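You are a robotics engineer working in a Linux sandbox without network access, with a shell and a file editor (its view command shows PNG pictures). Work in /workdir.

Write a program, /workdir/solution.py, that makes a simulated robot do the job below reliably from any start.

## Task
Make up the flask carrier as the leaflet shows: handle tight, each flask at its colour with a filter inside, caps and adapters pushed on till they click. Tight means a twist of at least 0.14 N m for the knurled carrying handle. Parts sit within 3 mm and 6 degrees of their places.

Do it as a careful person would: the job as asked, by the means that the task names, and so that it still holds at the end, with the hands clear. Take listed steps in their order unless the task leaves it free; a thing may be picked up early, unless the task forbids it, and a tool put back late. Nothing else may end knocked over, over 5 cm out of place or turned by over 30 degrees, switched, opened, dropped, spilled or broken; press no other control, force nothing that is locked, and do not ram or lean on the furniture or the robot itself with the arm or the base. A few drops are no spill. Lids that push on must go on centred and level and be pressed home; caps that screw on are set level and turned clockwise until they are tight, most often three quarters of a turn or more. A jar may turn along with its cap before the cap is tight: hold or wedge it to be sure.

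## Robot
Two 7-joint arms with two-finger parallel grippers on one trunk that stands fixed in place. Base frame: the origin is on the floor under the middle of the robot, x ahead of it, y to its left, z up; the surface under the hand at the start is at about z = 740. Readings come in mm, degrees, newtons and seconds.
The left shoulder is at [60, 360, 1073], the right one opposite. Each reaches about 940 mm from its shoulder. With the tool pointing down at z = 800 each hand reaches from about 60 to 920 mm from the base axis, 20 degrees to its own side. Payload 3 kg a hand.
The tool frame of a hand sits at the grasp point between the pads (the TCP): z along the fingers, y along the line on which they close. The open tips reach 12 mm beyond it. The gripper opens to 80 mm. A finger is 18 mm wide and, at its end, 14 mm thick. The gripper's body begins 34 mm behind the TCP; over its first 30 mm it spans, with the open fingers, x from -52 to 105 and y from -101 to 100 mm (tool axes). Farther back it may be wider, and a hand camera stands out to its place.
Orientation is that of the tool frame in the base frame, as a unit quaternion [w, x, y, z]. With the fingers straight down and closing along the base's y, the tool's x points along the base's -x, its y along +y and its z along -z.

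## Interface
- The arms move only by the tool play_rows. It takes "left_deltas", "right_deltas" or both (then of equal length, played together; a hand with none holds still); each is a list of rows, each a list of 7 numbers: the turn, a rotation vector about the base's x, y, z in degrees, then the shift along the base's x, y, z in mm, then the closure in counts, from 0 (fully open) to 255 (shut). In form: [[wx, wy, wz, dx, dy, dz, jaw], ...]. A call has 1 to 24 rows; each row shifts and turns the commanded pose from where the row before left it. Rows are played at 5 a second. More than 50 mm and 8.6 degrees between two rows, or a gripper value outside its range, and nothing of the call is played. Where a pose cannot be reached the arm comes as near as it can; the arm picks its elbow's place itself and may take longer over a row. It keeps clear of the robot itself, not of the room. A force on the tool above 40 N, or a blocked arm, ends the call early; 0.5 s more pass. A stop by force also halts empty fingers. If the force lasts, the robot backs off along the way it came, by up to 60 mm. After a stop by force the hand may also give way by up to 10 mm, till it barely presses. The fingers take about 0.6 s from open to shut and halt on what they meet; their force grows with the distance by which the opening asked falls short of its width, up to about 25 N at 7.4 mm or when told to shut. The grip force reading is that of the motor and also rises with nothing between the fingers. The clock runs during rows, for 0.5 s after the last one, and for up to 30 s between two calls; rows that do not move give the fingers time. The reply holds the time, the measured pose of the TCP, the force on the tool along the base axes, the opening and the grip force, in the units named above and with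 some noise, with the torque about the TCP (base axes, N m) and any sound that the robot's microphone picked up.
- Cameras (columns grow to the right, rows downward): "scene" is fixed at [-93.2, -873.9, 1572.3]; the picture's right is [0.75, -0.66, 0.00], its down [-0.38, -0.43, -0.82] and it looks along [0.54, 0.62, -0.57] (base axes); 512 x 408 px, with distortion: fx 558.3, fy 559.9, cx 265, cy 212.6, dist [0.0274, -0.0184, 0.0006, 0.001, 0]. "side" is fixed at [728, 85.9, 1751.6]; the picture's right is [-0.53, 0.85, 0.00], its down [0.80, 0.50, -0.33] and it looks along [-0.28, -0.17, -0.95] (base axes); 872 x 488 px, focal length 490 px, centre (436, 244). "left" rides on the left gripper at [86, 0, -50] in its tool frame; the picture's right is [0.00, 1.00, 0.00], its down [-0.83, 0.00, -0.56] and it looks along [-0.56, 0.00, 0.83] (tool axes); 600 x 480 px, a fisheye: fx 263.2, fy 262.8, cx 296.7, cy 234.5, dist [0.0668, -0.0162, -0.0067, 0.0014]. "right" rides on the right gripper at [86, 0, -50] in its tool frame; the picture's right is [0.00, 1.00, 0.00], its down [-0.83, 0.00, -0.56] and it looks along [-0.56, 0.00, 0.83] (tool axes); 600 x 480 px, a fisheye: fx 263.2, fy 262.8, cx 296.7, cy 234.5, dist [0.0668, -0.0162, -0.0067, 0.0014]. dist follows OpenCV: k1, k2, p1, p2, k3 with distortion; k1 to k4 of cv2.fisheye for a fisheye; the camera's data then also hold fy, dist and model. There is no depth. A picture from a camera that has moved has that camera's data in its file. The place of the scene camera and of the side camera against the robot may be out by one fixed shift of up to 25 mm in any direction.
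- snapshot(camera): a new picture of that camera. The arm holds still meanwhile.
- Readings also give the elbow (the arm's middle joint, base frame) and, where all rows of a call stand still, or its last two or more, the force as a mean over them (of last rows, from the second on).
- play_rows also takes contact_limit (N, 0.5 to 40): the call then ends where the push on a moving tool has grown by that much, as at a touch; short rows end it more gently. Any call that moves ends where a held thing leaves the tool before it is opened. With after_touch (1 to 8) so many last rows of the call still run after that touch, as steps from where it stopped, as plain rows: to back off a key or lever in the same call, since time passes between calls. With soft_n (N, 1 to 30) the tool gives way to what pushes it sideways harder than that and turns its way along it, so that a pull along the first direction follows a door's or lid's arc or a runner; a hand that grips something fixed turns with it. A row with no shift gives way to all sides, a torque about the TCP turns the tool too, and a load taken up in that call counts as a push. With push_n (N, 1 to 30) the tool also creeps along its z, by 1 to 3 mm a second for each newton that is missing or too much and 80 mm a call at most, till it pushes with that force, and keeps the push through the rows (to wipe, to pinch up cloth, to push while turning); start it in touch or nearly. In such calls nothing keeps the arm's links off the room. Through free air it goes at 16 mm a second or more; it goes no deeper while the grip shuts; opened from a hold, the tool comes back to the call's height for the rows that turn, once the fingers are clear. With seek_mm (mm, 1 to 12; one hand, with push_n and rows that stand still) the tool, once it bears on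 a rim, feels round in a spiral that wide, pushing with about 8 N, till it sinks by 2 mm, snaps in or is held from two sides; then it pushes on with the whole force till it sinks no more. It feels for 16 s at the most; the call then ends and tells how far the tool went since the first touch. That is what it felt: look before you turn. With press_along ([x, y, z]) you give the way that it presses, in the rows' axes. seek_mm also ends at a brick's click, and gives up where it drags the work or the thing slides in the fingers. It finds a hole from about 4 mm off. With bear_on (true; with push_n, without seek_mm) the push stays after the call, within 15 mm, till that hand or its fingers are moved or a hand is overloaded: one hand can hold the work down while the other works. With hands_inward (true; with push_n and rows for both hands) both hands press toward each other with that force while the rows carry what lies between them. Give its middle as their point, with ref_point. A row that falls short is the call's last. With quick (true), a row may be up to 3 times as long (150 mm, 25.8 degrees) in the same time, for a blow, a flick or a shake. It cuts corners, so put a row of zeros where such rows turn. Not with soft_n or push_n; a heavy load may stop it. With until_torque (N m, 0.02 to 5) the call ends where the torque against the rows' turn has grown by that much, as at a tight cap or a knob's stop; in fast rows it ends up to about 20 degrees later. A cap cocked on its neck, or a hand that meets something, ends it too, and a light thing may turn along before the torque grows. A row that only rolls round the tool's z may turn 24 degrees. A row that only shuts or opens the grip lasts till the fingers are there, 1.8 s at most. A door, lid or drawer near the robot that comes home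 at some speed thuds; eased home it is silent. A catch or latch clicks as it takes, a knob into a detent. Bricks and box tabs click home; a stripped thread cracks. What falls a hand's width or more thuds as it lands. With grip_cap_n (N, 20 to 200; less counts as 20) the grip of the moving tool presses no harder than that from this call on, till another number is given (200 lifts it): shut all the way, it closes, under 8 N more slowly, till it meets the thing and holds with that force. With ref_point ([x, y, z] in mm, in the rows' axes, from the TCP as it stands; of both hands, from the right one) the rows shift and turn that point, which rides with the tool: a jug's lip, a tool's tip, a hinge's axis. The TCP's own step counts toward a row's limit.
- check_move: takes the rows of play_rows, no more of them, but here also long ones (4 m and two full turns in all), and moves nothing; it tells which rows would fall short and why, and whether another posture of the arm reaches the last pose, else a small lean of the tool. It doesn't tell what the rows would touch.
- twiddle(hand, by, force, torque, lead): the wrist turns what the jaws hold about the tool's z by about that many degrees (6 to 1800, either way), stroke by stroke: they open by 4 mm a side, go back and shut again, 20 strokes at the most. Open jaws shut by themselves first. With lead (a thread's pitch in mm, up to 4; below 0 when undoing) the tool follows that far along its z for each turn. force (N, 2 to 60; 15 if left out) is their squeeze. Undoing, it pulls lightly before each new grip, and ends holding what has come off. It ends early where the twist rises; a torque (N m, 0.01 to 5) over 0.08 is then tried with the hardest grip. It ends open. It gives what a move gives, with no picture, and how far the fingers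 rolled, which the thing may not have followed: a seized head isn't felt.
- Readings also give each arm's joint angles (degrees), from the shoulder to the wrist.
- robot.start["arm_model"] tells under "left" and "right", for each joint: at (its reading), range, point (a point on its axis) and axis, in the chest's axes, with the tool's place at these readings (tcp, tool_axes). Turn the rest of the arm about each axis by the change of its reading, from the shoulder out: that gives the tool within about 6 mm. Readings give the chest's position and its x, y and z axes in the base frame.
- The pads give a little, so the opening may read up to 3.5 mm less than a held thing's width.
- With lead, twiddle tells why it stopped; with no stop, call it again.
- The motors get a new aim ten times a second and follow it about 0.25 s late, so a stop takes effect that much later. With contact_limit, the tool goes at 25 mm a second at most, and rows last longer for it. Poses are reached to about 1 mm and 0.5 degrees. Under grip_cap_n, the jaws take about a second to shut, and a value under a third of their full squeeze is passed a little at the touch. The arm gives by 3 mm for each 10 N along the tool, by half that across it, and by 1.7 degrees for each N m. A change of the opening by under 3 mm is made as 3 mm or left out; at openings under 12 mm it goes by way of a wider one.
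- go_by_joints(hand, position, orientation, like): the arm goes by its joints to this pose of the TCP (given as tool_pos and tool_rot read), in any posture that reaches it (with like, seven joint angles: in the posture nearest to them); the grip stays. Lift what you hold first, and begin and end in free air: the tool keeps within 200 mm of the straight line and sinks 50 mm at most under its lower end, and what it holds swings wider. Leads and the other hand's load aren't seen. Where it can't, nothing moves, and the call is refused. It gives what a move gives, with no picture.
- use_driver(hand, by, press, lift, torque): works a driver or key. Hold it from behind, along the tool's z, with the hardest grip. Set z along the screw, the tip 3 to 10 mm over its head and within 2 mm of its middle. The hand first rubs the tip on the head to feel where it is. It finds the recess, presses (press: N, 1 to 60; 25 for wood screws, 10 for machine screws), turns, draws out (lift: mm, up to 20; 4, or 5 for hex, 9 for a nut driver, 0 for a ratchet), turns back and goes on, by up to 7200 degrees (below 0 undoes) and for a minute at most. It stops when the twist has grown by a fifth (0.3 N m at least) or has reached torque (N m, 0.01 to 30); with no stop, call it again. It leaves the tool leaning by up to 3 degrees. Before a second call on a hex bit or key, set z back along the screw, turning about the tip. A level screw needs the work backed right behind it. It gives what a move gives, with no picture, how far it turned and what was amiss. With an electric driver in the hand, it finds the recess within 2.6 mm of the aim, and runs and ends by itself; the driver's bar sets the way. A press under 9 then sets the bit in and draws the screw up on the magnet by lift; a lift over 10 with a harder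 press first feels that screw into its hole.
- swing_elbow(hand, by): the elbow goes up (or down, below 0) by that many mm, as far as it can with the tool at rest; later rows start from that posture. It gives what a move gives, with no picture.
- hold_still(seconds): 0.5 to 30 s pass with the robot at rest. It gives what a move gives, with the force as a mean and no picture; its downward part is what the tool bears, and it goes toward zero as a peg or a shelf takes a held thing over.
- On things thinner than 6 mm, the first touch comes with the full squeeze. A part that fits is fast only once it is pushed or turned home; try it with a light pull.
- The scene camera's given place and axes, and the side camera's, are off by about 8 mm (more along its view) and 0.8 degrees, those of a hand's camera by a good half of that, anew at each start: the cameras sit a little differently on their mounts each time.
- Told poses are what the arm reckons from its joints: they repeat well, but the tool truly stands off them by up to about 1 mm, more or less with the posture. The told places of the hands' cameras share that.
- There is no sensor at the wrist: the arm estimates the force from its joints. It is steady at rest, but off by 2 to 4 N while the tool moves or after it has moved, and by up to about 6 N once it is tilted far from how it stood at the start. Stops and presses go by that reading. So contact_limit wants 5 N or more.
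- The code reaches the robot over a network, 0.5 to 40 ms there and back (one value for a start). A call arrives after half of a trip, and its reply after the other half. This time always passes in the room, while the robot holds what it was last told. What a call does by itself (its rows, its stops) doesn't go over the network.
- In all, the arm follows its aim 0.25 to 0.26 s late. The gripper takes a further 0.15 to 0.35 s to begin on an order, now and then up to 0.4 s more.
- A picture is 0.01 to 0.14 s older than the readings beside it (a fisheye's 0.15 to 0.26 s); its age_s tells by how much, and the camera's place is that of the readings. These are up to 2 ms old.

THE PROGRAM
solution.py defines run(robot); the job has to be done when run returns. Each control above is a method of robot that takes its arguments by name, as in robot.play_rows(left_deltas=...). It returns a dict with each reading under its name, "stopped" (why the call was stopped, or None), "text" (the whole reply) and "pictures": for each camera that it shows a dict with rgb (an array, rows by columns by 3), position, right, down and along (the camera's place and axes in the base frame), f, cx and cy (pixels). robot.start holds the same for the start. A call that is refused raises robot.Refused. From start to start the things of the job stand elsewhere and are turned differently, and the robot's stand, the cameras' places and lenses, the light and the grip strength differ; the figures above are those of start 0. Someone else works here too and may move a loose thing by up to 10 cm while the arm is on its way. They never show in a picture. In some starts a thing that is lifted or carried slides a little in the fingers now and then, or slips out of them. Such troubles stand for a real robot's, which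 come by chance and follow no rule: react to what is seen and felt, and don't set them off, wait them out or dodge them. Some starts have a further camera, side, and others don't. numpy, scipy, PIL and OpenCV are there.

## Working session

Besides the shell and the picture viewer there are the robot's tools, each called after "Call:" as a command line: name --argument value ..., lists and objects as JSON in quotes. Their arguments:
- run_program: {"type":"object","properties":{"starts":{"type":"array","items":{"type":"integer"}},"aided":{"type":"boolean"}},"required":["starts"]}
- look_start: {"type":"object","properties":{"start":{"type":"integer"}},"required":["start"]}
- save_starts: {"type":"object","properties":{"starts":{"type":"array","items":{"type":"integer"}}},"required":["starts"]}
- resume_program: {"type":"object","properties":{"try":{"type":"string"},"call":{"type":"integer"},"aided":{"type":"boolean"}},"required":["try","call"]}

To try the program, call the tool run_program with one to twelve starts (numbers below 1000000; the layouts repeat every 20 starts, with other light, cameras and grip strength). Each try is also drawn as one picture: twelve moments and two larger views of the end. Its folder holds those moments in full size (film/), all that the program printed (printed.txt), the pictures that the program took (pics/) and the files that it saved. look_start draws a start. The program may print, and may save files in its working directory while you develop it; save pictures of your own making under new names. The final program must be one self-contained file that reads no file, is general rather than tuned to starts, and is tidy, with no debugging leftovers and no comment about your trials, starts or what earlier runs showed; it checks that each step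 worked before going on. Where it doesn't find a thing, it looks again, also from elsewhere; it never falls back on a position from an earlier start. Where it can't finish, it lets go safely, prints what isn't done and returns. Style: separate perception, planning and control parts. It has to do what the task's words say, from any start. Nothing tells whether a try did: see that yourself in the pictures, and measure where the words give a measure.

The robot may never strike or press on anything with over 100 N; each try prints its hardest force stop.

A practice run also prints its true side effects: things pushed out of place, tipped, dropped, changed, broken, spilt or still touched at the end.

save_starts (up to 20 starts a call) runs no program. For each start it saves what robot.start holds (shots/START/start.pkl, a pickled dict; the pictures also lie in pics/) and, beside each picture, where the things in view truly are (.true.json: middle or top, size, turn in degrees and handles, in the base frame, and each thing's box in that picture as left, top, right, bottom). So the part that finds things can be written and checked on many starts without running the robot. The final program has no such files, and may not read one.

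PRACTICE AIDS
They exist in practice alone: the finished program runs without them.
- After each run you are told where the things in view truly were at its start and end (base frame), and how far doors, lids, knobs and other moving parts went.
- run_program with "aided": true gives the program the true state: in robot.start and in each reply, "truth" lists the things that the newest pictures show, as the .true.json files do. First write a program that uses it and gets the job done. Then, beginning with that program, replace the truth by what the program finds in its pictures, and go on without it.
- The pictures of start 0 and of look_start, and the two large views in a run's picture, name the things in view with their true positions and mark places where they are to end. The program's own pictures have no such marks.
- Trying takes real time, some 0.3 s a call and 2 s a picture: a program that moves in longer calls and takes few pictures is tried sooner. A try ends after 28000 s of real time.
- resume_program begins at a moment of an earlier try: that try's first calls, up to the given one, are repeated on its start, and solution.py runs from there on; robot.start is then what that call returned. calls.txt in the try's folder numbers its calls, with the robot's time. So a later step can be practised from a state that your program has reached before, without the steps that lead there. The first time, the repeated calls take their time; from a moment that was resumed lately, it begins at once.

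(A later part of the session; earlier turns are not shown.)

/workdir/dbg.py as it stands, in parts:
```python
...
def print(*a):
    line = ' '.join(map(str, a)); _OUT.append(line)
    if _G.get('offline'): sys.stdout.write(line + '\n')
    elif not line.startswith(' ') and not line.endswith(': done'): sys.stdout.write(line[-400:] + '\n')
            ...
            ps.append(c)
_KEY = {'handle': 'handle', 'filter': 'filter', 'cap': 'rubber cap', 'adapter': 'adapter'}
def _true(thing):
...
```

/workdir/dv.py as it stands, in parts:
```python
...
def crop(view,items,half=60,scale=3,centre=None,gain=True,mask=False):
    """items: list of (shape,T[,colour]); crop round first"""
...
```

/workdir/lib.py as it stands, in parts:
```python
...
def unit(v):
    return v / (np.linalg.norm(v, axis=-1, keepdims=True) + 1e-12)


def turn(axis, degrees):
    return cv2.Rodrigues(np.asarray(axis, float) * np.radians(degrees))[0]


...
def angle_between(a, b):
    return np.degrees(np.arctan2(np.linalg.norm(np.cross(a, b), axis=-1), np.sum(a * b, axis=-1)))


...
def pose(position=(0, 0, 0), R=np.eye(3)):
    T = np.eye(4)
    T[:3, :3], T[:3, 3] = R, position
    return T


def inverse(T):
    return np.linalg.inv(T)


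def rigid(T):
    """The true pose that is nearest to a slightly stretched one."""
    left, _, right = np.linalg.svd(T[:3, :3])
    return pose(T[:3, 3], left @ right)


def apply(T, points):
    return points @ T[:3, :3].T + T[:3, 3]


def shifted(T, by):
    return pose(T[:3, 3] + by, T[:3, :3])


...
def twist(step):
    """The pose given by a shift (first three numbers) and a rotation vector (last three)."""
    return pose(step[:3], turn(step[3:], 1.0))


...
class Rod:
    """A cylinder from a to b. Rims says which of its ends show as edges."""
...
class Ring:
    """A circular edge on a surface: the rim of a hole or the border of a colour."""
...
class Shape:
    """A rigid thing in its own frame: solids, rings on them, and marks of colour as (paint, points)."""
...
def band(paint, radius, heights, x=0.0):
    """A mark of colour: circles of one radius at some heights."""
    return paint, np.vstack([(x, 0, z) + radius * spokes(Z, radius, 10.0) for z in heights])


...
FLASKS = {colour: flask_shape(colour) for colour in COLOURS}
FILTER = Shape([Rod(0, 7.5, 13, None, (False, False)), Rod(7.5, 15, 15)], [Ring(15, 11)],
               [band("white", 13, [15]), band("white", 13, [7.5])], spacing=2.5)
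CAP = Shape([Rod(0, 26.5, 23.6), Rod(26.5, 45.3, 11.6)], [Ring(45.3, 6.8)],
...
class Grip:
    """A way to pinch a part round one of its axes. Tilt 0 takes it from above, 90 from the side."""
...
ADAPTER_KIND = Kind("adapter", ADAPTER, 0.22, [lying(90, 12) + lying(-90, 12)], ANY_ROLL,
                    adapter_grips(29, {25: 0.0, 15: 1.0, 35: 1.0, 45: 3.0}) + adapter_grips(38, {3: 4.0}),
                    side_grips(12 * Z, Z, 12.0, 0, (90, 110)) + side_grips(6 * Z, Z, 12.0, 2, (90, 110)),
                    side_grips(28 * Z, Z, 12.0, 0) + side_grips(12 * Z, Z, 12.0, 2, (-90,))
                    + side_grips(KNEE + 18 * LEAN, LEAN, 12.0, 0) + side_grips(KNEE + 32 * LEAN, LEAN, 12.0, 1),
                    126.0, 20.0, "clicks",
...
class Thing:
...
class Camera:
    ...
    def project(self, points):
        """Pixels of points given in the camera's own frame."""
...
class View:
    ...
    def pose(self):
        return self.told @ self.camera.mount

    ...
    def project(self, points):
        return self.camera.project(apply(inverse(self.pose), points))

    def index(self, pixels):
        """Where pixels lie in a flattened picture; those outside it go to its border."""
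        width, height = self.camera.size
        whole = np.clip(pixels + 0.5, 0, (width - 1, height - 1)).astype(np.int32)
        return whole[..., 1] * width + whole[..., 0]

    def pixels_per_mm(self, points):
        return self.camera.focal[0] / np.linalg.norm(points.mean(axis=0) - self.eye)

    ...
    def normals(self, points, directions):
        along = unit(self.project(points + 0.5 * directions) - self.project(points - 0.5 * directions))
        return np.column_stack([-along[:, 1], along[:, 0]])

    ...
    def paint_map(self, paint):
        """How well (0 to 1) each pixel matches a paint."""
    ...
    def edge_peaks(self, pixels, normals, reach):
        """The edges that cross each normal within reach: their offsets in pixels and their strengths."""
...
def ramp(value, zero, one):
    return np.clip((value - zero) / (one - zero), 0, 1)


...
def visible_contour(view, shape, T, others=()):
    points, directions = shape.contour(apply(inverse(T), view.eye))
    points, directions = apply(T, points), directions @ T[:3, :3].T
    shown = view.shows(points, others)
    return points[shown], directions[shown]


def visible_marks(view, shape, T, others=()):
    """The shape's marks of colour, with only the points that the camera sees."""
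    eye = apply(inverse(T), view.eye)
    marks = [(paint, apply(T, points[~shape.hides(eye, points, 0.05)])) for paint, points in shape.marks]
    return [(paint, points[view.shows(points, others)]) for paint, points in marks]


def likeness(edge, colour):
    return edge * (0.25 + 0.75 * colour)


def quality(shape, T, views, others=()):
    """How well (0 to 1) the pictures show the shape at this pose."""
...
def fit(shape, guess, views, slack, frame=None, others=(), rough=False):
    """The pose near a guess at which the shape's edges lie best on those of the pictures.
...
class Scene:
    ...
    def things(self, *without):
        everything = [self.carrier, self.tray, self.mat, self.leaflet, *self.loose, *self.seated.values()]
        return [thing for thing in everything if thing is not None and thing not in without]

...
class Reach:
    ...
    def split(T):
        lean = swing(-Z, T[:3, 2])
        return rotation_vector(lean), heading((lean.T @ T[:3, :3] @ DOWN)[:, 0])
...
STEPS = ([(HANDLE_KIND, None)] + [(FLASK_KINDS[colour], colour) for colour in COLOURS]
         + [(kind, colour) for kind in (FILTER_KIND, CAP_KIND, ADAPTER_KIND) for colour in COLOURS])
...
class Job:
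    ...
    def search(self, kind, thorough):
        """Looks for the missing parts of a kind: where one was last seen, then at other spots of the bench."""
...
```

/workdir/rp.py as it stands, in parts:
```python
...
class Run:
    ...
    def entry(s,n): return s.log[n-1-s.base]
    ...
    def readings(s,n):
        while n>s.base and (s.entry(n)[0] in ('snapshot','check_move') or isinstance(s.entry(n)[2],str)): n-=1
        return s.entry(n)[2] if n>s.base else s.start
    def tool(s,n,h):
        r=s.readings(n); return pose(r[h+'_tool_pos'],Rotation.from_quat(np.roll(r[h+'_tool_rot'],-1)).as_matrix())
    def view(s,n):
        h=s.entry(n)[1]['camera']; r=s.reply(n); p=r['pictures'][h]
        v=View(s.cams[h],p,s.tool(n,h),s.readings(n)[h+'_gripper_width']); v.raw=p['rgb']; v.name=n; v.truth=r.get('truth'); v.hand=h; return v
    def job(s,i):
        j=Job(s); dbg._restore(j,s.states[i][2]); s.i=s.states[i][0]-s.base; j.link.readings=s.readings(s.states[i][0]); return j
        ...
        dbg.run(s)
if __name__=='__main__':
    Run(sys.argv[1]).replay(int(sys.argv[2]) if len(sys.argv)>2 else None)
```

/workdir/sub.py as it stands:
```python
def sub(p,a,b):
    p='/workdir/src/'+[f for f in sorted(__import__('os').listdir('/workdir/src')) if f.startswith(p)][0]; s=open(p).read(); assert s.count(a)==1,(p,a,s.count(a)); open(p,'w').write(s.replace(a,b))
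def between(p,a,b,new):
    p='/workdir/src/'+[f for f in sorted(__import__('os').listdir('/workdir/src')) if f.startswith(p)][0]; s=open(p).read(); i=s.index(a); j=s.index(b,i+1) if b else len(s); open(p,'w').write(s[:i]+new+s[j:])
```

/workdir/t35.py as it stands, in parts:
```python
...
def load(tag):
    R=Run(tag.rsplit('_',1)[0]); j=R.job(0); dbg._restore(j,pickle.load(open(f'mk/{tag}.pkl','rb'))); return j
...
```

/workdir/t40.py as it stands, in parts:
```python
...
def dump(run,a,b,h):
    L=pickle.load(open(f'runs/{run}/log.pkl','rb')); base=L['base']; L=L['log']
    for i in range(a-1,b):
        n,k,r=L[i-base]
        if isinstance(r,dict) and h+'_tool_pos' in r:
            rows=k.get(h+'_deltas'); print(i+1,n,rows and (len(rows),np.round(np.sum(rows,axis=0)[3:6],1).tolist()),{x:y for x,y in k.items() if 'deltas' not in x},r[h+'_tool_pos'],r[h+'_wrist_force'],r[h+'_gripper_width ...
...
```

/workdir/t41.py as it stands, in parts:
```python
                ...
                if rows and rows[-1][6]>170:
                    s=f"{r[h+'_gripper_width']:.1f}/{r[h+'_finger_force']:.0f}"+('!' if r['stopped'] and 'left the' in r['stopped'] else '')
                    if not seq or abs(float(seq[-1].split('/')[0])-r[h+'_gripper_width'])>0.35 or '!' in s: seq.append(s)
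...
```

View /workdir/o.png

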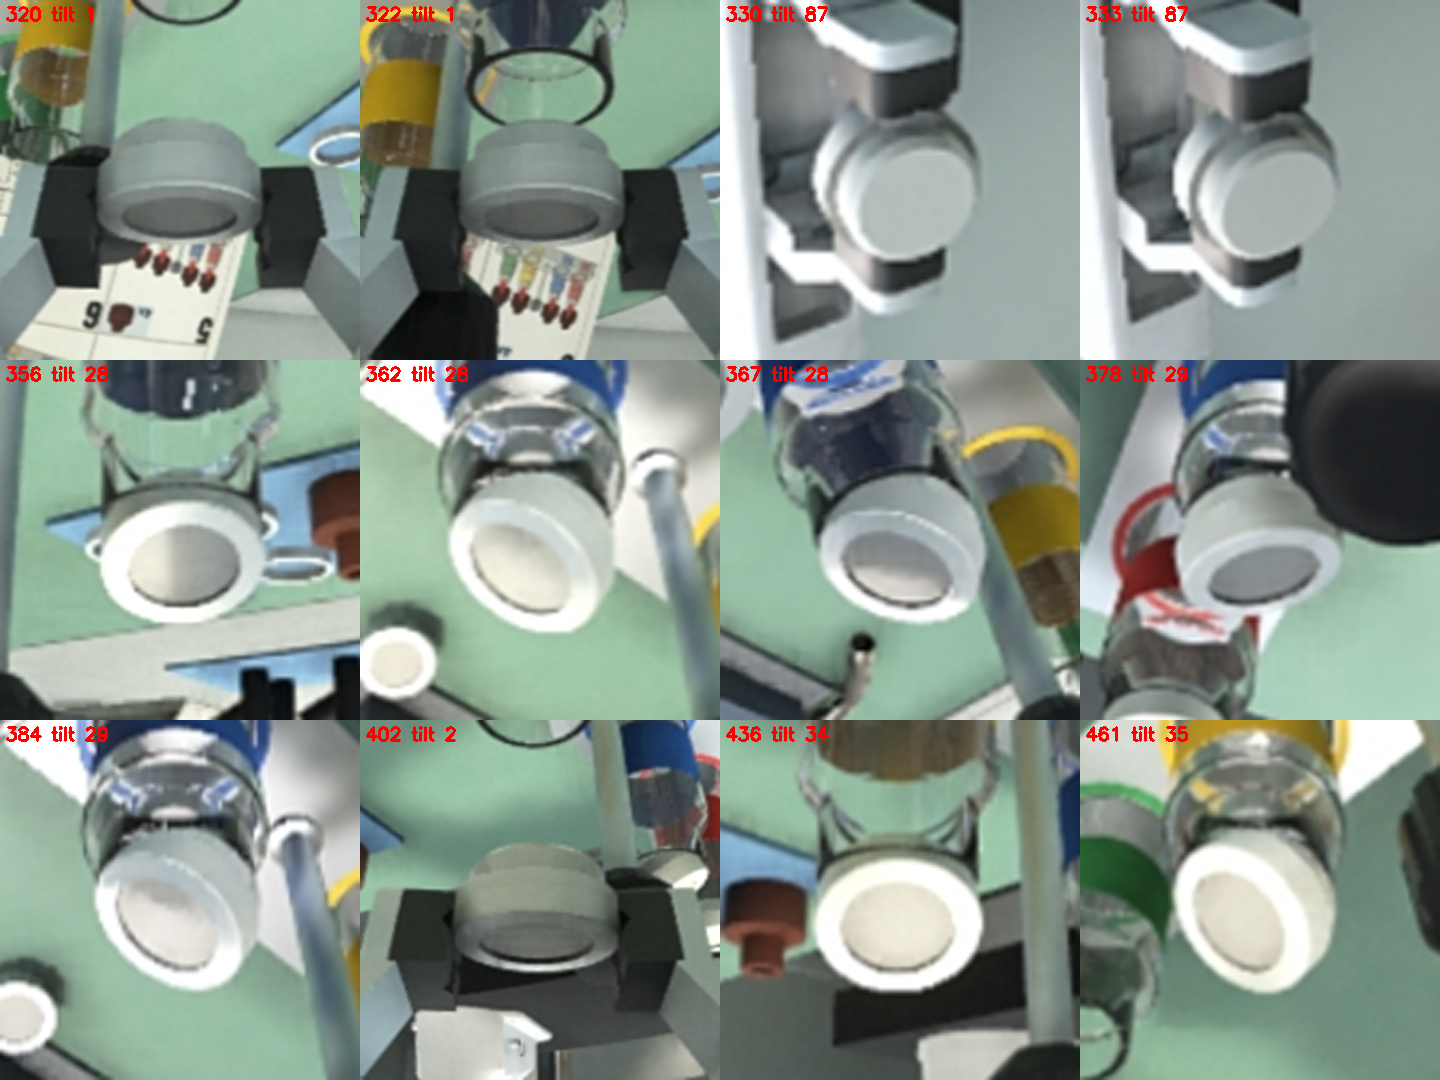

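```bash
cd /workdir && cat > t43.py <<'EOF'
from rp import *
R=Run('025_start73')
ims=[]
for n,st in ((322,6),(402,9),(320,6)):
    v=R.view(n); j=R.job(st+1); arm=j.arms['right']
    t=max([t for t in v.truth if 'filter' in t['name']],key=lambda t:t['centre'][2]-np.linalg.norm(np.array(t['centre'])-v.tool[:3,3])*5)
    print(t)
    Tt=pose(np.array(t['centre'])-7.5*Z)
    Tf=fit(FILTER,Tt,[v],(0.5,0.5,0.5,0.5,0.5,0.01))
    Tw=v.tool@arm.held
    print(n,[round(quality(FILTER,T,[v]),2) for T in (Tt,Tf,Tw)],apply(inverse(v.tool),apply(Tf,FILTER.middle)))
    ims+= [crop(v,[(FILTER,T)],half=24,scale=4,centre=np.array(t['centre'])) for T in (Tf,Tw)]+[crop(v,[(FILTER,shifted(Tf,1000*Z))],half=24,scale=4,centre=np.array(t['centre']))]
cv2.imwrite('o.png',np.vstack([np.hstack(ims[i:i+3]) for i in range(0,9,3)]))
EOF
python3 t43.py
```

```text
{'name': 'white filter insert', 'centre': [548.0, -88.0, 874.0], 'size': [30.0, 30.0, 15.0], 'yaw': -60.0, 'tilt': 1, 'foot_top_z': [866.0, 882.0]}
322 [np.float64(0.5), np.float64(0.54), np.float64(0.78)] [ 3.  -0.5 10.8]
{'name': 'white filter insert', 'centre': [643.0, -89.0, 907.0], 'size': [30.0, 30.0, 15.0], 'yaw': 60.0, 'tilt': 2, 'foot_top_z': [899.0, 915.0]}
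402 [np.float64(0.4), np.float64(0.57), np.float64(0.65)] [ 2.2  0.1 10.3]
{'name': 'white filter insert', 'centre': [548.0, -89.0, 907.0], 'size': [30.0, 30.0, 15.0], 'yaw': -60.0, 'tilt': 1, 'foot_top_z': [899.0, 915.0]}
320 [np.float64(0.52), np.float64(0.53), np.float64(0.62)] [ 3.   0.2 11. ]
```

View /workdir/o.png

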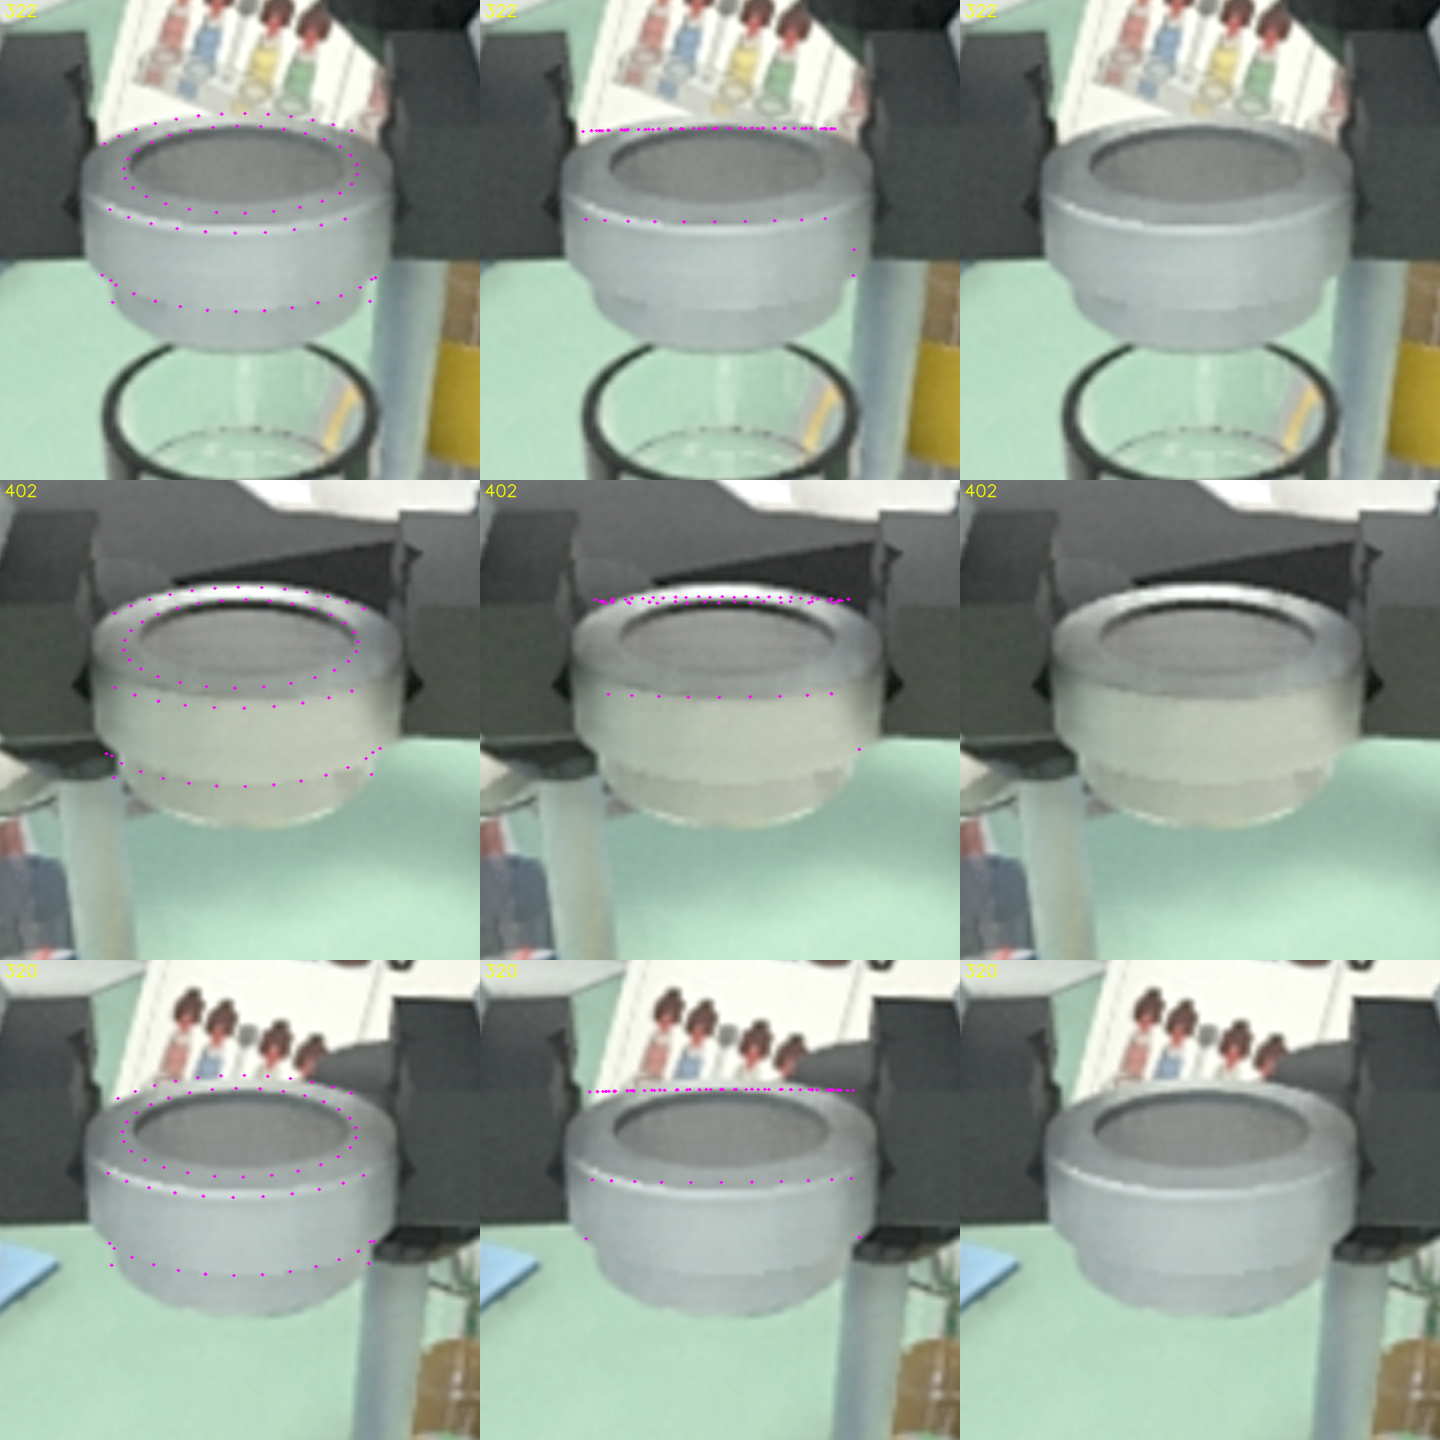

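```bash
cd /workdir && cat > t44.py <<'EOF'
# dataset of filter views: held / seated / loose, with a truth pose
from rp import *
import re
out=[]
for d in sorted(glob.glob('runs/02[2-5]*')):
    try: R=Run(os.path.basename(d))
    except Exception as e: print(d,e); continue
    st=R.states
    for i,(n,name,_) in enumerate(st):
        if not name.startswith('filter'): continue
        e=st[i+1][0] if i+1<len(st) else 10**9
        for s in R.snaps:
            if not n<s<=e: continue
            r=R.entry(s)[2]; h=R.entry(s)[1]['camera']; T=R.tool(s,h)
            ts=[t for t in r.get('truth',[]) if 'filter' in t['name']]
            if not ts: continue
            t=min(ts,key=lambda t:np.linalg.norm(np.array(t['centre'])-T[:3,3])); c=np.array(t['centre']); dist=np.linalg.norm(c-T[:3,3])
            if dist>200: continue
            cat='held' if dist<25 else 'seated' if 850<c[2]<862 else 'loose' if c[2]<800 else 'other'
            out.append((os.path.basename(d),s,cat,c,t['tilt'],round(angle_between(T[:3,2],-Z))))
pickle.dump(out,open('fds.pkl','wb'))
from collections import Counter
print(Counter((o[2],o[4]<3) for o in out)); print(Counter(o[5] for o in out if o[2]=='held'))
EOF
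python3 t44.py
```

```text
Counter({('held', True): 115, ('loose', True): 64, ('seated', True): 62, ('held', False): 55, ('other', False): 22, ('loose', False): 20, ('seated', False): 15})
Counter({12: 65, 0: 49, 1: 7, 7: 6, 37: 5, 85: 4, 71: 3, 3: 3, 29: 2, 79: 2, 74: 2, 86: 2, 90: 2, 13: 2, 82: 2, 77: 2, 76: 2, 33: 1, 32: 1, 83: 1, 95: 1, 4: 1, 21: 1, 20: 1, 16: 1, 19: 1, 36: 1})
```

```bash
cd /workdir && cat > t45.py <<'EOF'
from rp import *
ds=pickle.load(open('fds.pkl','rb')); runs={}
rng=np.random.default_rng(0)
def V(run,s):
    if run not in runs: runs.clear(); runs[run]=Run(run)
    v=runs[run].view(s); v.raw=None; return v
sel=[]
for cat in('held','seated','loose'):
    c=[o for o in ds if o[2]==cat and o[4]<2]; sel+=[c[i] for i in rng.choice(len(c),16,replace=False)]
sel.sort(key=lambda o:o[0]); D=[(o[2],V(o[0],o[1]),pose(o[3]-7.5*Z)) for o in sel]
def shape(p):
    top=Rod(p['zs'],15,15,None,(True,False))
    return Shape([Rod(0,p['zs'],p['rn'],None,(False,False)),top],[Ring(15,p['rt']),Ring(15,p['ri']),Ring(p['zb'],p['rb'])],FILTER.marks,spacing=2.5)
def score(sh):
    qs={}
    for cat,v,T in D:
        U=fit(sh,T,[v],(1,1,0.7,1,1,.01)); qs.setdefault(cat,[]).append((quality(sh,U,[v]),*(U-T)[:3,3],angle_between(U[:3,2],Z)))
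    return {k:np.mean(q,axis=0) for k,q in qs.items()}
np.set_printoptions(precision=2)
print('old',score(FILTER))
p=dict(zs=7.5,rn=13,rt=15,ri=10.3,zb=0,rb=13)
for rep in range(2):
  for k,vals in dict(ri=(9.6,10,10.4,10.8,11.2),rt=(14.2,14.6,15),zs=(6.5,7,7.5,8),rb=(12,12.5,13,13.4),zb=(0,.5),rn=(12.6,13,13.4)).items():
    res=[]
    for x in vals:
        q=dict(p,**{k:x})
        if k=='rn': q['rb']=min(q['rb'],x) if q['rb']>x else q['rb']
        s=score(shape(q)); res.append((sum(a[0] for a in s.values()),x)); print(k,x,[round(a[0],3) for a in s.values()],s.keys() if x==vals[0] and k=='ri' else '')
    p[k]=max(res)[1]
print(p,score(shape(p)))
EOF
OMP_NUM_THREADS=1 python3 t45.py
```

```text
old {'held': array([ 0.6 ,  0.25,  0.14, -0.02,  0.75]), 'seated': array([0.73, 0.04, 0.36, 0.14, 0.2 ]), 'loose': array([0.74, 0.32, 0.35, 0.2 , 0.16])}
ri 9.6 [np.float64(0.537), np.float64(0.673), np.float64(0.678)] dict_keys(['held', 'seated', 'loose'])
ri 10 [np.float64(0.565), np.float64(0.714), np.float64(0.709)] 
ri 10.4 [np.float64(0.572), np.float64(0.732), np.float64(0.72)] 
ri 10.8 [np.float64(0.559), np.float64(0.716), np.float64(0.702)] 
ri 11.2 [np.float64(0.527), np.float64(0.671), np.float64(0.662)] 
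rt 14.2 [np.float64(0.567), np.float64(0.652), np.float64(0.635)] 
rt 14.6 [np.float64(0.575), np.float64(0.704), np.float64(0.689)] 
rt 15 [np.float64(0.572), np.float64(0.732), np.float64(0.72)] 
zs 6.5 [np.float64(0.59), np.float64(0.73), np.float64(0.733)] 
zs 7 [np.float64(0.586), np.float64(0.735), np.float64(0.729)] 
zs 7.5 [np.float64(0.572), np.float64(0.732), np.float64(0.72)] 
zs 8 [np.float64(0.553), np.float64(0.72), np.float64(0.703)] 
rb 12 [np.float64(0.642), np.float64(0.77), np.float64(0.79)] 
rb 12.5 [np.float64(0.625), np.float64(0.771), np.float64(0.775)] 
rb 13 [np.float64(0.59), np.float64(0.73), np.float64(0.733)] 
rb 13.4 [np.float64(0.566), np.float64(0.719), np.float64(0.713)] 
zb 0 [np.float64(0.642), np.float64(0.77), np.float64(0.79)] 
zb 0.5 [np.float64(0.642), np.float64(0.77), np.float64(0.79)] 
rn 12.6 [np.float64(0.648), np.float64(0.77), np.float64(0.79)] 
rn 13 [np.float64(0.642), np.float64(0.77), np.float64(0.79)] 
rn 13.4 [np.float64(0.642), np.float64(0.77), np.float64(0.79)] 
ri 9.6 [np.float64(0.601), np.float64(0.698), np.float64(0.735)] dict_keys(['held', 'seated', 'loose'])
ri 10 [np.float64(0.639), np.float64(0.747), np.float64(0.776)] 
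ri 10.4 [np.float64(0.648), np.float64(0.77), np.float64(0.79)] 
ri 10.8 [np.float64(0.631), np.float64(0.753), np.float64(0.771)] 
ri 11.2 [np.float64(0.588), np.float64(0.701), np.float64(0.722)] 
rt 14.2 [np.float64(0.634), np.float64(0.68), np.float64(0.689)] 
rt 14.6 [np.float64(0.65), np.float64(0.737), np.float64(0.752)] 
rt 15 [np.float64(0.648), np.float64(0.77), np.float64(0.79)] 
zs 6.5 [np.float64(0.648), np.float64(0.77), np.float64(0.79)] 
zs 7 [np.float64(0.651), np.float64(0.776), np.float64(0.79)] 
zs 7.5 [np.float64(0.638), np.float64(0.775), np.float64(0.784)] 
zs 8 [np.float64(0.619), np.float64(0.766), np.float64(0.77)] 
rb 12 [np.float64(0.651), np.float64(0.776), np.float64(0.79)] 
rb 12.5 [np.float64(0.633), np.float64(0.753), np.float64(0.771)] 
rb 13 [np.float64(0.609), np.float64(0.741), np.float64(0.745)] 
rb 13.4 [np.float64(0.587), np.float64(0.731), np.float64(0.721)] 
zb 0 [np.float64(0.646), np.float64(0.776), np.float64(0.79)] 
zb 0.5 [np.float64(0.651), np.float64(0.776), np.float64(0.79)] 
rn 12.6 [np.float64(0.651), np.float64(0.776), np.float64(0.79)] 
rn 13 [np.float64(0.648), np.float64(0.776), np.float64(0.79)] 
rn 13.4 [np.float64(0.647), np.float64(0.774), np.float64(0.787)] 
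{'zs': 7, 'rn': 12.6, 'rt': 15, 'ri': 10.4, 'zb': 0.5, 'rb': 12} {'held': array([0.65, 0.22, 0.16, 0.05, 0.6 ]), 'seated': array([0.78, 0.07, 0.38, 0.28, 0.17]), 'loose': array([0.79, 0.36, 0.35, 0.32, 0.24])}
```

```bash
cd /workdir && cat > t46.py <<'EOF'
# dataset of held and seated views of all kinds
from rp import *
KEY={'handle':'handle','filter':'filter','cap':'rubber cap','adapter':'adapter'}
out=[]
for d in sorted(glob.glob('runs/02[2-9]*')):
    R=Run(os.path.basename(d)); st=R.states
    for i,(n,name,_) in enumerate(st):
        k=name.split(' at ')[0]; key=KEY.get(k,k.replace(' flask','-taped')); col=name.split(' at ')[1] if ' at ' in name else None
        e=st[i+1][0] if i+1<len(st) else 10**9
        for s in R.snaps:
            if not n<s<=e: continue
            r=R.entry(s)[2]; h=R.entry(s)[1]['camera']; T=R.tool(s,h); w=R.readings(s)[h+'_gripper_width']; F=R.readings(s)[h+'_finger_force']
            ts=[t for t in r.get('truth',[]) if key in t['name']]
            if not ts: continue
            t=min(ts,key=lambda t:np.linalg.norm(np.array(t['centre'])-T[:3,3])); c=np.array(t['centre']); dist=np.linalg.norm(c-T[:3,3])
            if dist>200 or c[2]<795: continue
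            cat='held' if dist<70 and F>2.5 else 'free'
            out.append((os.path.basename(d),i,s,k,col,cat,c,t['yaw'],t['tilt']))
pickle.dump(out,open('hds.pkl','wb'))
from collections import Counter
print(Counter((o[3].split()[-1],o[5],o[8]<3) for o in out))
EOF
python3 t46.py; sed -n 1,110p src/a_geometry.py
```

```text
Counter({('adapter', 'free', True): 391, ('cap', 'free', True): 140, ('flask', 'free', True): 133, ('flask', 'held', True): 133, ('filter', 'held', True): 115, ('cap', 'held', True): 109, ('adapter', 'held', False): 103, ('adapter', 'held', True): 81, ('adapter', 'free', False): 66, ('filter', 'free', True): 62, ('filter', 'held', False): 55, ('filter', 'free', False): 37, ('handle', 'held', True): 32, ('handle', 'free', True): 31, ('cap', 'free', False): 30, ('cap', 'held', False): 20, ('flask', 'held', False): 7, ('handle', 'held', False): 4, ('flask', 'free', False): 4, ('handle', 'free', False): 3})
"""Makes up the flask carrier: handle, flasks, filters, caps and adapters, in the leaflet's order.

Lengths are in mm, angles in degrees, forces in N. A pose is a 4 x 4 matrix in the base frame.
The file has five parts: geometry and models, perception, planning, control, and the job itself.
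"""
import contextlib
import heapq
import itertools
from dataclasses import dataclass

import cv2
import numpy as np
from scipy.optimize import linprog
from scipy.spatial import cKDTree
from scipy.spatial.transform import Rotation, Slerp

# ======================================================================================
# Geometry
# ======================================================================================

X, Y, Z = np.eye(3)
DOWN = np.diag([-1.0, 1.0, -1.0])  # the tool pointing down, with its camera toward the robot


def unit(v):
    return v / (np.linalg.norm(v, axis=-1, keepdims=True) + 1e-12)


def turn(axis, degrees):
    return cv2.Rodrigues(np.asarray(axis, float) * np.radians(degrees))[0]


def rotation_vector(R):
    return Rotation.from_matrix(R).as_rotvec(degrees=True)


def angle_between(a, b):
    return np.degrees(np.arctan2(np.linalg.norm(np.cross(a, b), axis=-1), np.sum(a * b, axis=-1)))


def swing(a, b):
    """The least rotation that takes direction a to direction b."""
    return turn(unit(np.cross(a, b)), angle_between(a, b))


def heading(v):
    return np.degrees(np.arctan2(v[..., 1], v[..., 0]))


def wrap(degrees, middle=0.0):
    return (degrees - middle + 180) % 360 - 180 + middle


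def pose(position=(0, 0, 0), R=np.eye(3)):
    T = np.eye(4)
    T[:3, :3], T[:3, 3] = R, position
    return T


def inverse(T):
    return np.linalg.inv(T)


def rigid(T):
    """The true pose that is nearest to a slightly stretched one."""
    left, _, right = np.linalg.svd(T[:3, :3])
    return pose(T[:3, 3], left @ right)


def apply(T, points):
    return points @ T[:3, :3].T + T[:3, 3]


def shifted(T, by):
    return pose(T[:3, 3] + by, T[:3, :3])


def close(A, B, mm, degrees):
    return np.linalg.norm(A[:3, 3] - B[:3, 3]) < mm and np.linalg.norm(rotation_vector(A[:3, :3] @ B[:3, :3].T)) < degrees


def twist(step):
    """The pose given by a shift (first three numbers) and a rotation vector (last three)."""
    return pose(step[:3], turn(step[3:], 1.0))


def spread(start, end, spacing):
    """Evenly spread points between two ends, each in the middle of its stretch."""
    count = max(1, round(float(np.linalg.norm(end - start)) / spacing))
    return start + (np.arange(count)[:, None] + 0.5) / count * (end - start)


def spokes(axis, radius, spacing):
    """Unit vectors round an axis whose ends lie about so far apart on a circle of this radius."""
    count = max(8, round(2 * np.pi * radius / spacing))
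    angles = (np.arange(count)[:, None] + 0.5) * 2 * np.pi / count
    first = unit(np.cross(axis, X if abs(axis[0]) < 0.9 else Y))
    return np.cos(angles) * first + np.sin(angles) * np.cross(axis, first)


def grid(low, high, spacing):
    """All points of a regular grid that fills a rectangle."""
    axes = [np.arange(a, b + spacing / 2, spacing) for a, b in zip(low, high)]
    return np.stack(np.meshgrid(*axes, indexing="ij"), -1).reshape(-1, len(axes))
```

```bash
cd /workdir && cat > e2.py <<'EOF'
from sub import *
sub('b_', '''FILTER = Shape([Rod(0, 7.5, 13, None, (False, False)), Rod(7.5, 15, 15)], [Ring(15, 11)],
               [band("white", 13, [15]), band("white", 13, [7.5])], spacing=2.5)''',
'''FILTER = Shape([Rod(0.2, 7, 12.2, None, (True, False)), Rod(7, 15, 15)], [Ring(15, 10.4)],
               [band("white", 13, [15]), band("white", 13, [7])], spacing=2.5)''')
EOF
python3 e2.py; ./build.sh dev pass; cat build.sh; cat > t47.py <<'EOF'
from rp import *
from multiprocessing import Pool
KINDS={k.name:k for k,_ in STEPS}
def evidence(shape,T,views,others=(),base=0.15):
    total,colours=0.0,[]
    for view in views:
        points,directions=visible_contour(view,shape,T,others)
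        if len(points)<8: continue
        scale=view.pixels_per_mm(points); within=max(1.2,0.8*scale); pixels,normals=view.project(points),view.normals(points,directions)
        offsets,strengths=view.edge_peaks(pixels,normals,int(2*within)+1)
        s=(strengths*np.exp(-0.5*(offsets/within)**2)).max(axis=1)
        apart=pixels[:,None]-pixels; across=np.abs(np.sum(apart*normals[:,None],2)); along=np.abs(np.sum(apart*normals[:,None,::-1]*(1,-1),2))
        crowd=(ramp(along,shape.spacing*scale,0)*ramp(across,2*within,0)).sum(axis=1)
        total+=((s-base)/crowd).sum()
        for paint,spots in visible_marks(view,shape,T,others): colours.extend(view.paint_map(paint)[view.index(view.project(spots))])
    return likeness(total,np.mean(colours,dtype=float) if colours else 1.0)
def tpose(kind,c,yaw):
    R=turn(Z,yaw); return pose(c-R@kind.shape.middle,R)
def trials(sc,thing,grip,view):
    others,hand,out=sc.things(thing),view.tool,[]
    narrowed=view.opening/grip.width if thing.kind.soft else 1.0
    squash=hand@np.diag([1,narrowed,1,1])@inverse(hand)
    axis=thing.pose[:3,:3]@grip.axis; across=unit(np.cross(hand[:3,1],axis))
    frame=pose(apply(thing.pose,grip.point),np.column_stack([across,np.cross(axis,across),axis]))
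    roll=4.0 if thing.kind is ADAPTER_KIND else 0.01
    for slack in ((0.3,0.2,0.3,0.3,0.6,roll),(3,0.3,5,1,8,2*roll),(6,0.3,9,1,16,3*roll)):
        T=fit(thing.shape,squash@thing.pose,[view],slack,frame,others,rough=slack[0]>1)
        out.append((quality(thing.shape,T,[view],others),evidence(thing.shape,T,[view],others,0.0),evidence(thing.shape,T,[view],others,0.15),rigid(inverse(squash)@T)))
    return out
def one(run):
    cv2.setNumThreads(1); R=Run(run); res=[]; rng=np.random.default_rng(1)
    for o in ds:
        if o[0]!=run or o[5]!='held' or o[8]>2: continue
        _,i,s,k,col,cat,c,yaw,tilt=o; kind=KINDS[k]; v=R.view(s); sc=R.job(i).scene; sc.loose=[]
        T=tpose(kind,c,yaw); z=apply(inverse(T),v.tool[:3,3])
        if np.hypot(*z[:2])>6: continue
        grip=Grip(z[2]*Z,Z,kind.seating_grips[0].width,0,0)
        T=fit(kind.shape,T,[v],(.6,.6,.6,.5,.5,.01)) if not kind.soft else T
        for case in('still','slid'):
            d=np.array([rng.normal(0,.5),rng.normal(0,.15),rng.normal(0,.5),0,rng.normal(0,.7),0]) if case=='still' else np.array([rng.normal(0,2),0,-rng.uniform(2,8),0,rng.normal(0,7),0])
            th=Thing(kind.shape,v.tool@twist(d)@inverse(v.tool)@T,kind)
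            tr=trials(sc,th,grip,v)
            res.append((run,s,k.split()[-1],case,[(q,e0,e1,np.linalg.norm(apply(U,kind.shape.skin)-apply(T,kind.shape.skin),axis=1).max()) for q,e0,e1,U in tr]))
    return res
ds=pickle.load(open('hds.pkl','rb'))
if __name__=='__main__':
    with Pool(2) as p: res=sum(p.map(one,sorted({o[0] for o in ds}),1),[])
    pickle.dump(res,open('hres.pkl','wb'))
EOF
time OMP_NUM_THREADS=1 python3 t47.py; cat > t48.py <<'EOF'
import pickle,numpy as np
res=pickle.load(open('hres.pkl','rb'))
for k in('handle','flask','filter','cap','adapter'):
  for case in('still','slid'):
    A=np.array([r[4] for r in res if r[2]==k and r[3]==case]); line=f'{k:8}{case:6}n={len(A):4} best>3:{(A[:,:,3].min(1)>3).sum():3} |'
    for m in range(3):
      for fav in((1.2,1,.9),(1.1,1,.95)):
        e=A[np.arange(len(A)),np.argmax(A[:,:,m]*fav,1),3]; line+=f' {(e>3).sum():3}/{(e>5).sum():<3}{np.mean(np.minimum(e,8)):.2f}'
      line+=' |'
    print(line)
EOF
python3 t48.py
```

```text
#!/bin/bash
# build.sh final | build.sh dev ["python lines"]
cd /workdir
cat src/[a-h]_*.py > lib.py
cat lib.py src/z_debug.py > dbg.py
if [ "$1" = final ]; then cp lib.py solution.py; elif [ -n "$1" ]; then cp dbg.py solution.py; echo "$2" >> solution.py; fi
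true
handle  still n=  32 best>3:  0 |   0/0  0.88   0/0  0.88 |   0/0  0.88   0/0  0.88 |   0/0  0.88   0/0  0.88 |
handle  slid  n=  32 best>3:  7 |   7/4  1.93   7/4  1.93 |   7/4  1.93   7/4  1.93 |   7/4  1.93   7/4  1.93 |
flask   still n= 133 best>3:  0 |   2/2  1.11   2/2  1.21 |   2/2  1.12   4/2  1.34 |   2/2  1.12   4/2  1.34 |
flask   slid  n= 133 best>3:  4 |   4/3  1.38   4/3  1.39 |   4/3  1.38   4/3  1.41 |   4/3  1.38   4/3  1.42 |
filter  still n= 115 best>3:  0 |   0/0  0.62   0/0  0.67 |   0/0  0.63   0/0  0.68 |   0/0  0.64   0/0  0.73 |
filter  slid  n= 115 best>3:  3 |   3/3  1.41   3/3  1.41 |   3/3  1.41   3/3  1.43 |   3/3  1.41   3/3  1.43 |
cap     still n= 109 best>3:  0 |   2/0  0.92   3/0  1.19 |   2/0  0.95   3/0  1.19 |   2/0  1.00   4/0  1.38 |
cap     slid  n= 109 best>3:  8 |  11/0  1.95  11/0  1.95 |  11/0  1.95  11/0  1.95 |  11/0  1.95  11/0  1.95 |
adapter still n=  76 best>3:  0 |   3/2  1.26  11/10 2.02 |  16/15 2.45  25/25 3.30 |  11/10 2.01  23/23 3.17 |
adapter slid  n=  76 best>3: 66 |  72/60 6.80  72/55 6.55 |  71/57 6.58  72/54 6.53 |  71/55 6.45  72/54 6.53 |
real	1m0.074s
user	1m55.524s
sys	0m0.786s
```

```bash
cd /workdir && cat > t49.py <<'EOF'
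import glob,re,numpy as np
for f in sorted(glob.glob('runs/0[12]*/debug.txt')):
    run=f.split('/')[1]
    if int(run[:3])<17: continue
    step=None;fresh=False;n=0;hits=[]
    for l in open(f):
        m=re.search(r'== state \d+: (.*)',l)
        if m: step=m.group(1)
        if ' took ' in l: fresh=True; g=re.search(r'tilt (\S+) pt',l).group(1); last=None; n+=1
        m=re.search(r'#(\d+) t\d+\s+in hand: true \[(.*?)\] tilt (\d+) believed \[(.*?)\]',l)
        if m:
            t,b=(np.array(m.group(i).split(),float) for i in(2,4))
            ref=b if last is None else last
            if np.linalg.norm(t-ref)>2.8: hits.append(f"   #{m.group(1)} {step} grip {g} {'first' if last is None else 'later'} d={np.round(t-ref,1)} tilt {m.group(3)}")
            last=t
    print(run,n,'takes'); print('\n'.join(hits)) if hits else 0
EOF
python3 t49.py
```

```text
017_start1 21 takes
017_start5 0 takes
017_start6 22 takes
   #92 red flask at red grip 0 first d=[ 0.6 -0.5  3.7] tilt 0
   #127 blue flask at blue grip -12 first d=[-1.2 -0.4  3. ] tilt 0
017_start7 20 takes
   #183 yellow flask at yellow grip -12 first d=[-0.4 -0.1  3.4] tilt 0
   #219 green flask at green grip 0 first d=[ 0.2 -0.6  3.1] tilt 1
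018_start40 0 takes
018_start45 0 takes
019_start42 0 takes
019_start43 0 takes
019_start44 0 takes
019_start48 0 takes
019_start49 0 takes
019_start50 0 takes
019_start51 0 takes
019_start52 0 takes
019_start53 0 takes
019_start54 0 takes
019_start55 0 takes
019_start56 0 takes
020_start48 0 takes
021_start40 0 takes
022_start42 22 takes
022_start45 29 takes
022_start48 20 takes
022_start56 21 takes
   #179 blue flask at blue grip -12 later d=[-3.   0.  -0.7] tilt 47
023_start57 22 takes
   #404 filter at green grip 0 first d=[ 1.3  1.4 -2.8] tilt 22
   #848 adapter at red grip 35 first d=[-3.2  3.4 -0.1] tilt 5
023_start58 25 takes
   #673 adapter at blue grip -20 first d=[ 4.4 -4.9  0.1] tilt 4
   #861 adapter at blue grip 90 first d=[14.3 -2.9  7.5] tilt 111
   #898 adapter at blue grip 3 first d=[-4.3  0.3 -0.9] tilt 0
   #917 adapter at blue grip 3 later d=[1.4 1.8 2.1] tilt 3
023_start59 20 takes
023_start68 20 takes
024_start62 11 takes
   #429 cap at red grip 0 later d=[-0.5 -0.1 12.2] tilt 1
   #486 cap at red grip 0 later d=[ 2.7 -0.8 -0.7] tilt 54
   #519 cap at red grip 0 later d=[0.8 0.  5.9] tilt 0
024_start63 13 takes
   #502 cap at yellow grip 0 later d=[-0.2 -0.2 13.7] tilt 2
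024_start76 20 takes
024_start78 20 takes
   #533 cap at yellow grip 0 later d=[-2.3  0.2 13. ] tilt 5
   #554 cap at yellow grip 0 later d=[-2.3  5.1 17.8] tilt 20
025_start69 18 takes
   #560 cap at green grip 0 first d=[ 1.9  0.4 -2.3] tilt 0
025_start71 23 takes
025_start73 21 takes
   #139 red flask at red grip 12 first d=[ 2.6 -0.1 -1.3] tilt 1
   #877 adapter at green grip -90 first d=[ 3.2  1.1 -1.7] tilt 91
   #899 adapter at green grip 90 first d=[-1.4 -1.3  2.4] tilt 52
025_start74 19 takes
   #198 yellow flask at yellow grip 25 first d=[ 2.3  0.8 -2. ] tilt 1
```

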